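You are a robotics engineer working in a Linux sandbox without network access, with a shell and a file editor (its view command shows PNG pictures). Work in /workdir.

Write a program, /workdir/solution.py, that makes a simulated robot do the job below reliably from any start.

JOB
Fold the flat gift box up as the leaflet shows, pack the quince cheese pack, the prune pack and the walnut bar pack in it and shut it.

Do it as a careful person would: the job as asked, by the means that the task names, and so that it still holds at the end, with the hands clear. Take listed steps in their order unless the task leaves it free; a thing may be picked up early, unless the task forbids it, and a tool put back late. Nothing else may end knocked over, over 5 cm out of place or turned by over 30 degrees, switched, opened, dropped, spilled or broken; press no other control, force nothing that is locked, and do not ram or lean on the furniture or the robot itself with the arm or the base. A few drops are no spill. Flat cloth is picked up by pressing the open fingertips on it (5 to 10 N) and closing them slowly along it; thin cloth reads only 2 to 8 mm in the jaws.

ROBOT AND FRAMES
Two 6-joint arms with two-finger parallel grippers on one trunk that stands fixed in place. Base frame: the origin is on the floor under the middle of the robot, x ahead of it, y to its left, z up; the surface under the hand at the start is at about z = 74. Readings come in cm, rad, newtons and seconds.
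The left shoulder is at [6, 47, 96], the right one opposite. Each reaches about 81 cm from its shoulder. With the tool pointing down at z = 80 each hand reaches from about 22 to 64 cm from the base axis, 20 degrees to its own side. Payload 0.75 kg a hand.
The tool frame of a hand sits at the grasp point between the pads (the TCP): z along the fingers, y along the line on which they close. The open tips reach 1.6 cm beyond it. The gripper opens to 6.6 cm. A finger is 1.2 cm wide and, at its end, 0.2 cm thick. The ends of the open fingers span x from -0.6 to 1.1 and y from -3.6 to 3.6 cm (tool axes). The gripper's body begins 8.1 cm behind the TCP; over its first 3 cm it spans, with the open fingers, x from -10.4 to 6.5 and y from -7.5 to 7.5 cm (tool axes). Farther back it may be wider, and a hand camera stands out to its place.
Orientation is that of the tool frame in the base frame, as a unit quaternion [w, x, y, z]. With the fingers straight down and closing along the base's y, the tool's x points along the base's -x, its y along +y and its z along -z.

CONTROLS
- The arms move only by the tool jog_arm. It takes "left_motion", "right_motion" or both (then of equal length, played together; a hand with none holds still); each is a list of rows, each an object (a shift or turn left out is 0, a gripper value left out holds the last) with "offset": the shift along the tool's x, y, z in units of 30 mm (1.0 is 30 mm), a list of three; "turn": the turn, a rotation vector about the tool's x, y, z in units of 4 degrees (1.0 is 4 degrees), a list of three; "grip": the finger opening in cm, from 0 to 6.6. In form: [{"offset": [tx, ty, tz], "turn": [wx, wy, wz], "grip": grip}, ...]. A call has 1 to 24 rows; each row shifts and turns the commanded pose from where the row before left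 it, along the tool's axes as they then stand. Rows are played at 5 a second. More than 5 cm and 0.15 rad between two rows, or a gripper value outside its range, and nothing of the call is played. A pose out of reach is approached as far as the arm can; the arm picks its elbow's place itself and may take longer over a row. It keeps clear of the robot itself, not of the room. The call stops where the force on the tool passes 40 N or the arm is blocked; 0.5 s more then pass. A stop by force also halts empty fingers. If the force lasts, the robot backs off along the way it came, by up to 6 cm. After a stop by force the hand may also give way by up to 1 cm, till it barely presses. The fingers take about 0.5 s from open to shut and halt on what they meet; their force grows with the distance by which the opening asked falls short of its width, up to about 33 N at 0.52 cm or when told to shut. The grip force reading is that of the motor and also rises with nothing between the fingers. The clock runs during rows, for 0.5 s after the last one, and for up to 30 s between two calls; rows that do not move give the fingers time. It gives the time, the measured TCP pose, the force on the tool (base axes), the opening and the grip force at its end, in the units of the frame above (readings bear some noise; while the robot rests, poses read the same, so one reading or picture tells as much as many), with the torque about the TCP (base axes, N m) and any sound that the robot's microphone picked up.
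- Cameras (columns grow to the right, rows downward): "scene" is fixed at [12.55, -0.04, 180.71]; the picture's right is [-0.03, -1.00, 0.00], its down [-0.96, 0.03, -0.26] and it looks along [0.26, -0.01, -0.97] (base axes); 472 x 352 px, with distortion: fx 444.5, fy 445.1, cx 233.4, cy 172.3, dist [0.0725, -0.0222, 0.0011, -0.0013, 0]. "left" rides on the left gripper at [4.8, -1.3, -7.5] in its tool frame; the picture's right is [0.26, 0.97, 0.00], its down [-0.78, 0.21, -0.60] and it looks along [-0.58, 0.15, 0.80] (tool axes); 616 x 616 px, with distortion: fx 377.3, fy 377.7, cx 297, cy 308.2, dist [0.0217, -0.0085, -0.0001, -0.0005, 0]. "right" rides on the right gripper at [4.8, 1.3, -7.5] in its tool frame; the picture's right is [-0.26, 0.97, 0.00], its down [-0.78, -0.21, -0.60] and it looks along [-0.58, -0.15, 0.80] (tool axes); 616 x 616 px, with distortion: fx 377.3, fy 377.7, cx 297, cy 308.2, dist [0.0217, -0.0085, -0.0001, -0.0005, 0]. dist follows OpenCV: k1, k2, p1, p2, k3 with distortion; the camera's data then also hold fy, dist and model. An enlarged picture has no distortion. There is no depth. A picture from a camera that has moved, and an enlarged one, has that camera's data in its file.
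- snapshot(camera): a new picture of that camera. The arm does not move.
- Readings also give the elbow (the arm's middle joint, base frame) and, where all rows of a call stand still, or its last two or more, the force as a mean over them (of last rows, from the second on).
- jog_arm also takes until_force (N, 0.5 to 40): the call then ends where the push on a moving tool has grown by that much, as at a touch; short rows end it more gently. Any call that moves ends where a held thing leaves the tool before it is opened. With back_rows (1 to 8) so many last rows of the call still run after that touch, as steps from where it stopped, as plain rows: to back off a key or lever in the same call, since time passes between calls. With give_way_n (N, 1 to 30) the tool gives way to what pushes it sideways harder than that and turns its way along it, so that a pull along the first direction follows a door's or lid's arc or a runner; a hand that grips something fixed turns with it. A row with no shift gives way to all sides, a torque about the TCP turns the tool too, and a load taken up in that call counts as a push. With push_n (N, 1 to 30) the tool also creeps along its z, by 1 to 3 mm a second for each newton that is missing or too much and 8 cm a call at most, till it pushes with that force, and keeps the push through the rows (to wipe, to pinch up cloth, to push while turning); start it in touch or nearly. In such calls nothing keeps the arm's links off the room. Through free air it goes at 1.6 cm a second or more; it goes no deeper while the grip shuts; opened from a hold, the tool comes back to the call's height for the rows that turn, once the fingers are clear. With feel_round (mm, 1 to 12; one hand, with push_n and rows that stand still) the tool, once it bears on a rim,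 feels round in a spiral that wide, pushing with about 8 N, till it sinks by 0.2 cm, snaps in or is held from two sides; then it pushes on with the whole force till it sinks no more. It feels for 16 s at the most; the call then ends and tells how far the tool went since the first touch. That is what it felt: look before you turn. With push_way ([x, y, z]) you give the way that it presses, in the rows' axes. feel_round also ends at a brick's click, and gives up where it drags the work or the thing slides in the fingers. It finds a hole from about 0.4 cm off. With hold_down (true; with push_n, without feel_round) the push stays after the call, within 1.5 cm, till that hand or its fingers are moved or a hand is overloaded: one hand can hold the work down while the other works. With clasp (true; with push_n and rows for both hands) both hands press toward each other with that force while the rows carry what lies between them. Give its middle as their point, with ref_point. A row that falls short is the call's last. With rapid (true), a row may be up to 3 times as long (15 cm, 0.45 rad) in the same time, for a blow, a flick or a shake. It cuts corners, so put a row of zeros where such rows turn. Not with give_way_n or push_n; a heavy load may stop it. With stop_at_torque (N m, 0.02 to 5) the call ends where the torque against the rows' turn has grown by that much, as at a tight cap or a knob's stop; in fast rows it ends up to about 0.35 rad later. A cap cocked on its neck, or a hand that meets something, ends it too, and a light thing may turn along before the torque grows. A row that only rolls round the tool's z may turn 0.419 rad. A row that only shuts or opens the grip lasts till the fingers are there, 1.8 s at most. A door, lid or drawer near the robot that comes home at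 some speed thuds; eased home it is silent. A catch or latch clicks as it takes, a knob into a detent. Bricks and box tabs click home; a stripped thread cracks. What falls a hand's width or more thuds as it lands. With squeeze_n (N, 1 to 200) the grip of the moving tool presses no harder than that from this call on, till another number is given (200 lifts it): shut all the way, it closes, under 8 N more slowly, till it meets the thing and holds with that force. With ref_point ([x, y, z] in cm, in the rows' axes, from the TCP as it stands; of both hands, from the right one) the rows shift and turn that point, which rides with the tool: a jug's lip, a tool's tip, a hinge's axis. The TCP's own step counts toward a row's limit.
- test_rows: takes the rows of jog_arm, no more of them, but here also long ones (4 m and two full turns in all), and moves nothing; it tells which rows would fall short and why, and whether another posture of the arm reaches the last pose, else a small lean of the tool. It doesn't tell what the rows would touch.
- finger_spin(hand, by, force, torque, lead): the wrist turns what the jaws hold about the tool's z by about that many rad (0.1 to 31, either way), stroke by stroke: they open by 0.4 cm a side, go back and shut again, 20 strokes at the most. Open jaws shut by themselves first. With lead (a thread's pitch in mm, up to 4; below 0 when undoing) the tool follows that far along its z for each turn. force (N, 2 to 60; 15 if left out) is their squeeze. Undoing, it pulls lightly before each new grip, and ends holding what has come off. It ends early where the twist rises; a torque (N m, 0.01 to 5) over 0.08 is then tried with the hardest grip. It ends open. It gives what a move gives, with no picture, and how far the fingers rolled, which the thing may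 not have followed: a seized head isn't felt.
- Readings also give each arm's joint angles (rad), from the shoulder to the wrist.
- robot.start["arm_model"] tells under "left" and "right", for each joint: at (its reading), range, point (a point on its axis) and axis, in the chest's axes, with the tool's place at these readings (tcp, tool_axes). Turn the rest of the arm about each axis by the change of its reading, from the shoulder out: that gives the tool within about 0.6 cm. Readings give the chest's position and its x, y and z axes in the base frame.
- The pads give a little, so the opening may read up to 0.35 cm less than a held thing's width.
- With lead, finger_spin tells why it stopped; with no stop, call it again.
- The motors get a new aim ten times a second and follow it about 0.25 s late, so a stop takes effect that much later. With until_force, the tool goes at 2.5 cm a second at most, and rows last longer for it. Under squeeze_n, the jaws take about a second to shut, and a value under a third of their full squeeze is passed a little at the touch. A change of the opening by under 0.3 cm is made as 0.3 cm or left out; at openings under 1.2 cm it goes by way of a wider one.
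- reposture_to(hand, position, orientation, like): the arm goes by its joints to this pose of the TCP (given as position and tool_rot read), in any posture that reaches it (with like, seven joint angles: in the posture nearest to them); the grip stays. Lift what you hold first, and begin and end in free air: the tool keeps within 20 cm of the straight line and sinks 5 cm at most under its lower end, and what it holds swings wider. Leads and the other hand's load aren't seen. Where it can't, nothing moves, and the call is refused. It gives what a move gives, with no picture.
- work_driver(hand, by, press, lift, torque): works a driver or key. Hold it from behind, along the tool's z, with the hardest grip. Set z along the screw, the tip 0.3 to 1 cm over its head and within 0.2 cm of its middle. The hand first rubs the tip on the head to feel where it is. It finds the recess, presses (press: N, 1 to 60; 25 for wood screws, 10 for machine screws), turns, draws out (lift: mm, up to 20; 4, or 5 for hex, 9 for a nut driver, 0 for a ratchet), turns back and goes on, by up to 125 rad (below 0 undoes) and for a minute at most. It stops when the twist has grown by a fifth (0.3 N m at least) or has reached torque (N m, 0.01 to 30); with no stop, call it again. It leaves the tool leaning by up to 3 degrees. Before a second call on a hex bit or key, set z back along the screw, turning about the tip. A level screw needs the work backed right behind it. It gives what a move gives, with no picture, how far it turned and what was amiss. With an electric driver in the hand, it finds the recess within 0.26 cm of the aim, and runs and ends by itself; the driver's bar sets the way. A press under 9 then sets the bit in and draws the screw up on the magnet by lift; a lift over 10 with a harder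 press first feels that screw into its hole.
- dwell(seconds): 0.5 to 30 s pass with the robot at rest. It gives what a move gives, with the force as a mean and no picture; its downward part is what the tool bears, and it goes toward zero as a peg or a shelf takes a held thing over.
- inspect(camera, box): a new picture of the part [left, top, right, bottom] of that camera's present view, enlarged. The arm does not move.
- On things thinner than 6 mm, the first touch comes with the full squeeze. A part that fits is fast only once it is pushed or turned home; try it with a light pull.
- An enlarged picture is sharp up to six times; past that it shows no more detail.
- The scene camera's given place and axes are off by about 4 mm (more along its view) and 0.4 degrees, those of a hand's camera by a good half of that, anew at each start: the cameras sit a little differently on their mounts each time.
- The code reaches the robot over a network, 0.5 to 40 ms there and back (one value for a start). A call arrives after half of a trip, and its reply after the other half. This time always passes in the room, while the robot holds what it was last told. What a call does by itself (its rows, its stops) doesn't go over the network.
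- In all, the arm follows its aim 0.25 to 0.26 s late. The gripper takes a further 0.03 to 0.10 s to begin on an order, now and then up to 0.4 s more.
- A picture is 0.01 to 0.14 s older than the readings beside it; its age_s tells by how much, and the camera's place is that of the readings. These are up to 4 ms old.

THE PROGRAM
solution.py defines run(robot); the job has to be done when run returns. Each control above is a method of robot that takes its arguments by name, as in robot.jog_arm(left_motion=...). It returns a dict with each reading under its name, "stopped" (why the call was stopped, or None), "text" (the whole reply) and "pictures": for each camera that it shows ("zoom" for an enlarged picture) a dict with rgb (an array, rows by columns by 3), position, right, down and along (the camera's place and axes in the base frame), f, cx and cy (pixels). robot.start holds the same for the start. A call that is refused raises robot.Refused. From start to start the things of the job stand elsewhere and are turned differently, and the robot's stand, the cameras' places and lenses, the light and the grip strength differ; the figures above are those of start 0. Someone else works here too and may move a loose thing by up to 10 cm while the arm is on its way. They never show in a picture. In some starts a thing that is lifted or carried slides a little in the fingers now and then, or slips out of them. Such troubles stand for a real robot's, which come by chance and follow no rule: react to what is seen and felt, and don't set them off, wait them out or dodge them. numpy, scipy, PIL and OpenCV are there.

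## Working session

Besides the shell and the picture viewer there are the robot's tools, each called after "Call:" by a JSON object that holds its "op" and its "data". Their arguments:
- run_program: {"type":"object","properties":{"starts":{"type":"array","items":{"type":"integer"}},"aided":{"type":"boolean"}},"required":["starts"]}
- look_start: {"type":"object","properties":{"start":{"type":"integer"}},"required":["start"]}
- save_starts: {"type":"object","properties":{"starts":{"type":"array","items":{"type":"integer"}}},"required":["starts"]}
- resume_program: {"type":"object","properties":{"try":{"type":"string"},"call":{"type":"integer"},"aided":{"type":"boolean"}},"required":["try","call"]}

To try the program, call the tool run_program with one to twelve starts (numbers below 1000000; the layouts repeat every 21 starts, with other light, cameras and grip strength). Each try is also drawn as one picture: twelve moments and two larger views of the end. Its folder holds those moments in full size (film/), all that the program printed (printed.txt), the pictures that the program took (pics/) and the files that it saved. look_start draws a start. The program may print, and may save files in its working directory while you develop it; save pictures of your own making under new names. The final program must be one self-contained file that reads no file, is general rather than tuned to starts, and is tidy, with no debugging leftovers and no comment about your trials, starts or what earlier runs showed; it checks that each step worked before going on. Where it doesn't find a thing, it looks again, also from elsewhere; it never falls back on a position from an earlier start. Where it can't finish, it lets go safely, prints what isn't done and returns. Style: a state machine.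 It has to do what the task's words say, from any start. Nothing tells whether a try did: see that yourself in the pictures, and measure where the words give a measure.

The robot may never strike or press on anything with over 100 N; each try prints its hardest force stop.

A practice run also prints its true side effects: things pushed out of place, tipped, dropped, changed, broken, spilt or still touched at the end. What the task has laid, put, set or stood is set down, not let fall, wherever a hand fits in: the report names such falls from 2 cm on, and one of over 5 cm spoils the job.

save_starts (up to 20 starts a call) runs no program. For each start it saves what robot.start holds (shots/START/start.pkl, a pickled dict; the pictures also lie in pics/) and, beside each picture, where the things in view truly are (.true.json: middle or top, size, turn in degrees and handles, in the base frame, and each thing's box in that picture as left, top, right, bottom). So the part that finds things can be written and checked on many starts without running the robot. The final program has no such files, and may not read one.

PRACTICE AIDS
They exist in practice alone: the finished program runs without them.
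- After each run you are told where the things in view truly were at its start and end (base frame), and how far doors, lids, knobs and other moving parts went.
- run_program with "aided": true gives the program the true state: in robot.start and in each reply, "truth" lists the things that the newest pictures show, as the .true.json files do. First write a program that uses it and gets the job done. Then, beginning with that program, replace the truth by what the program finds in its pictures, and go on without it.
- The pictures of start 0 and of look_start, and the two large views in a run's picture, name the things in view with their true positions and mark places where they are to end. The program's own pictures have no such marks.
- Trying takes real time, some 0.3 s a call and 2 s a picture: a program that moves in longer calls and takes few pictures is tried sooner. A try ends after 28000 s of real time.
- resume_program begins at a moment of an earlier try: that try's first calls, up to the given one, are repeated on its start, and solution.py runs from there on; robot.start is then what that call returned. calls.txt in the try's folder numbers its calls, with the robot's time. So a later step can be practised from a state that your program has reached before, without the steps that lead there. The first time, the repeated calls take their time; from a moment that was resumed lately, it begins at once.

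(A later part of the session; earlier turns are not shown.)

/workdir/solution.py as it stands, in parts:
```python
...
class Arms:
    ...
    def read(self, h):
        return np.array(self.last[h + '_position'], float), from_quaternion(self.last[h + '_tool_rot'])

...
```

View /tmp/ends.png

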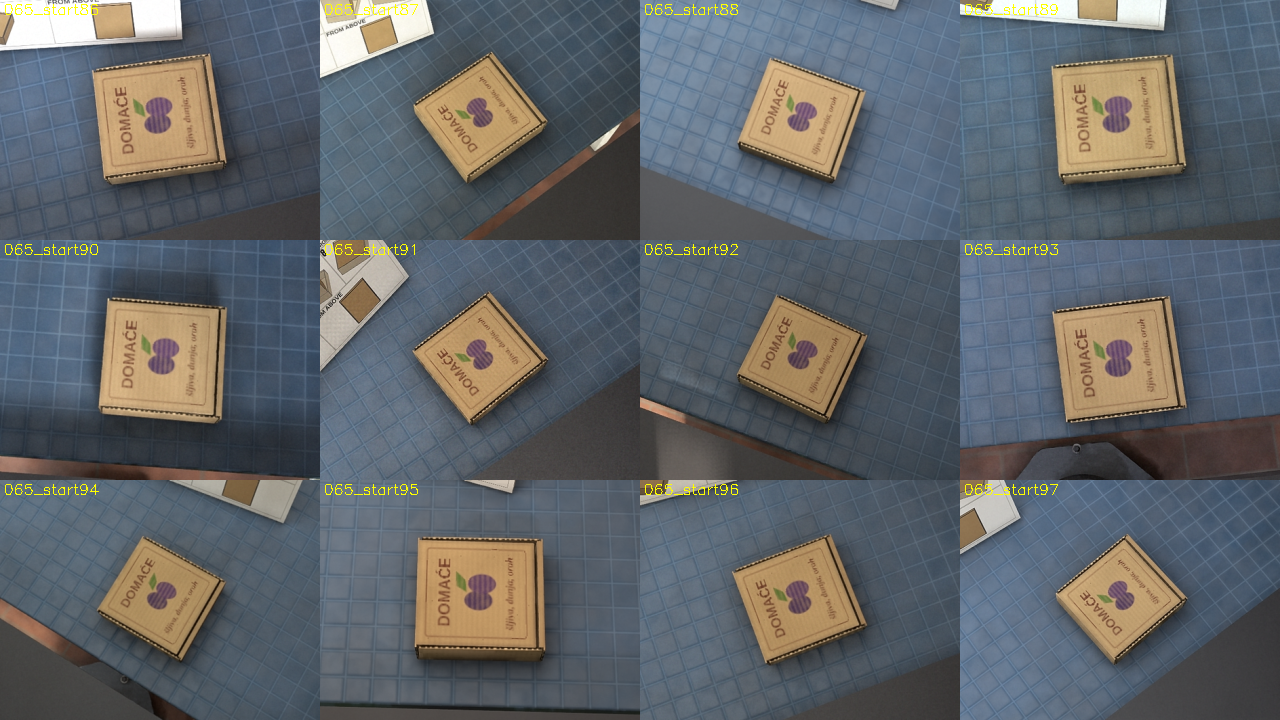

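View /tmp/packed.png

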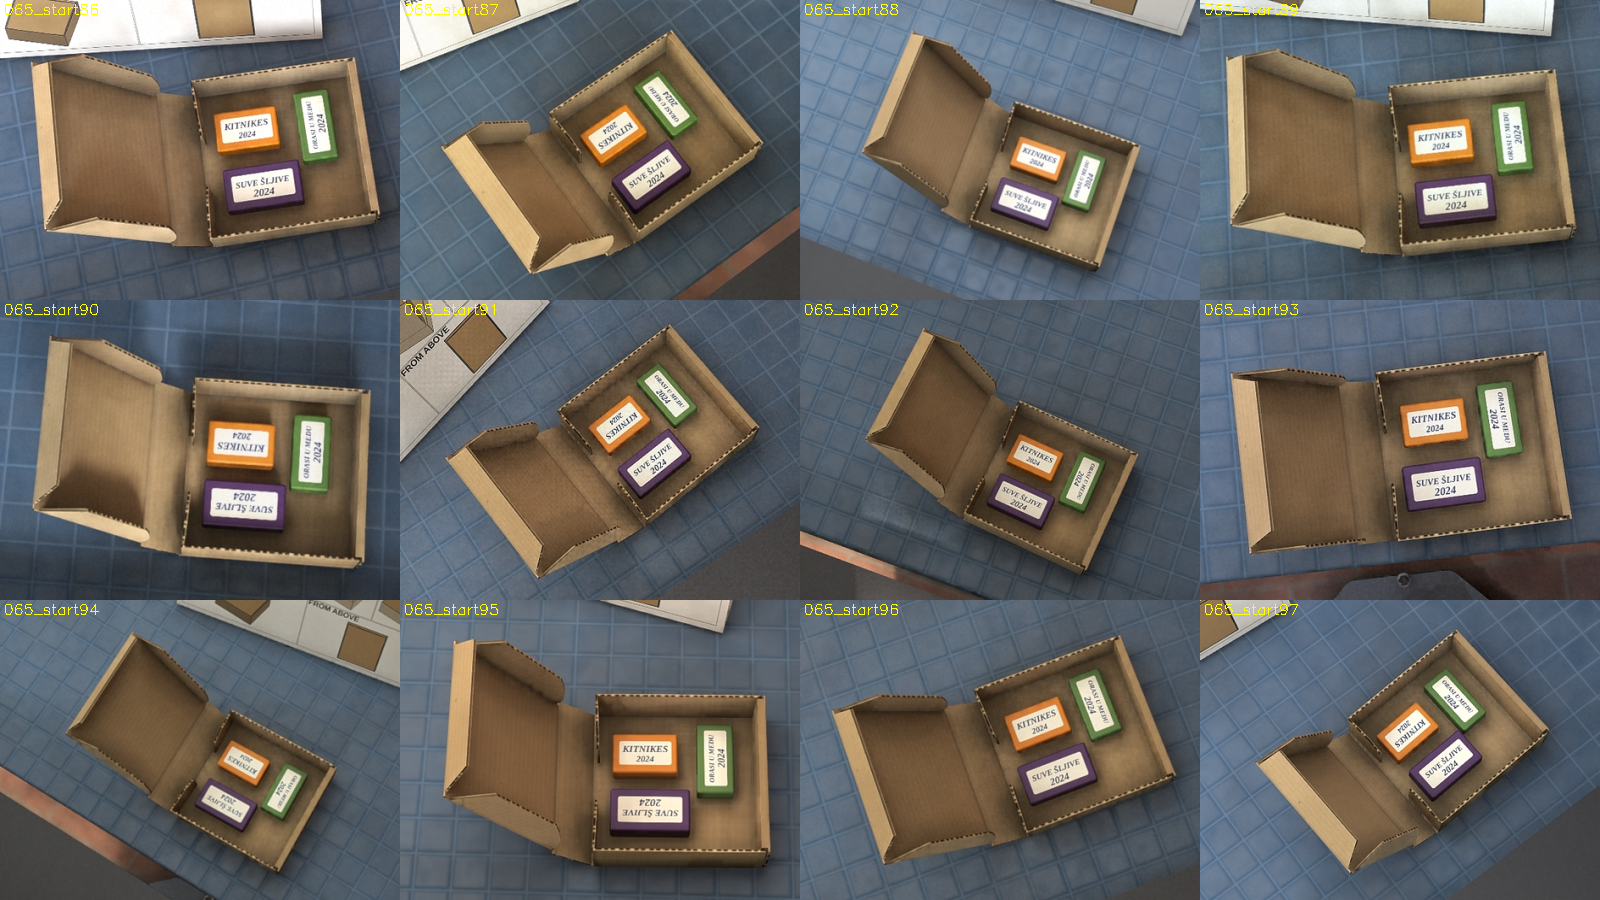

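```bash
cd /workdir && md5sum solution.py dev/old/final3.py && wc -l solution.py && python3 -c "import ast;ast.parse(open('solution.py').read());print('parses')" && grep -nE "open\(|truth|pickle|imwrite|imread|np\.load|np\.save" solution.py | head -20; grep -nE "^(import|from) " solution.py
```

```text
452fd440f80e94b3fede5cc7377d93ec  solution.py
452fd440f80e94b3fede5cc7377d93ec  dev/old/final3.py
2429 solution.py
parses
8:import contextlib
9:import copy
10:import functools
11:import itertools
12:import math
13:import re
15:import cv2
16:import numpy as np
17:from scipy.optimize import least_squares
18:from scipy.spatial.transform import Rotation
```

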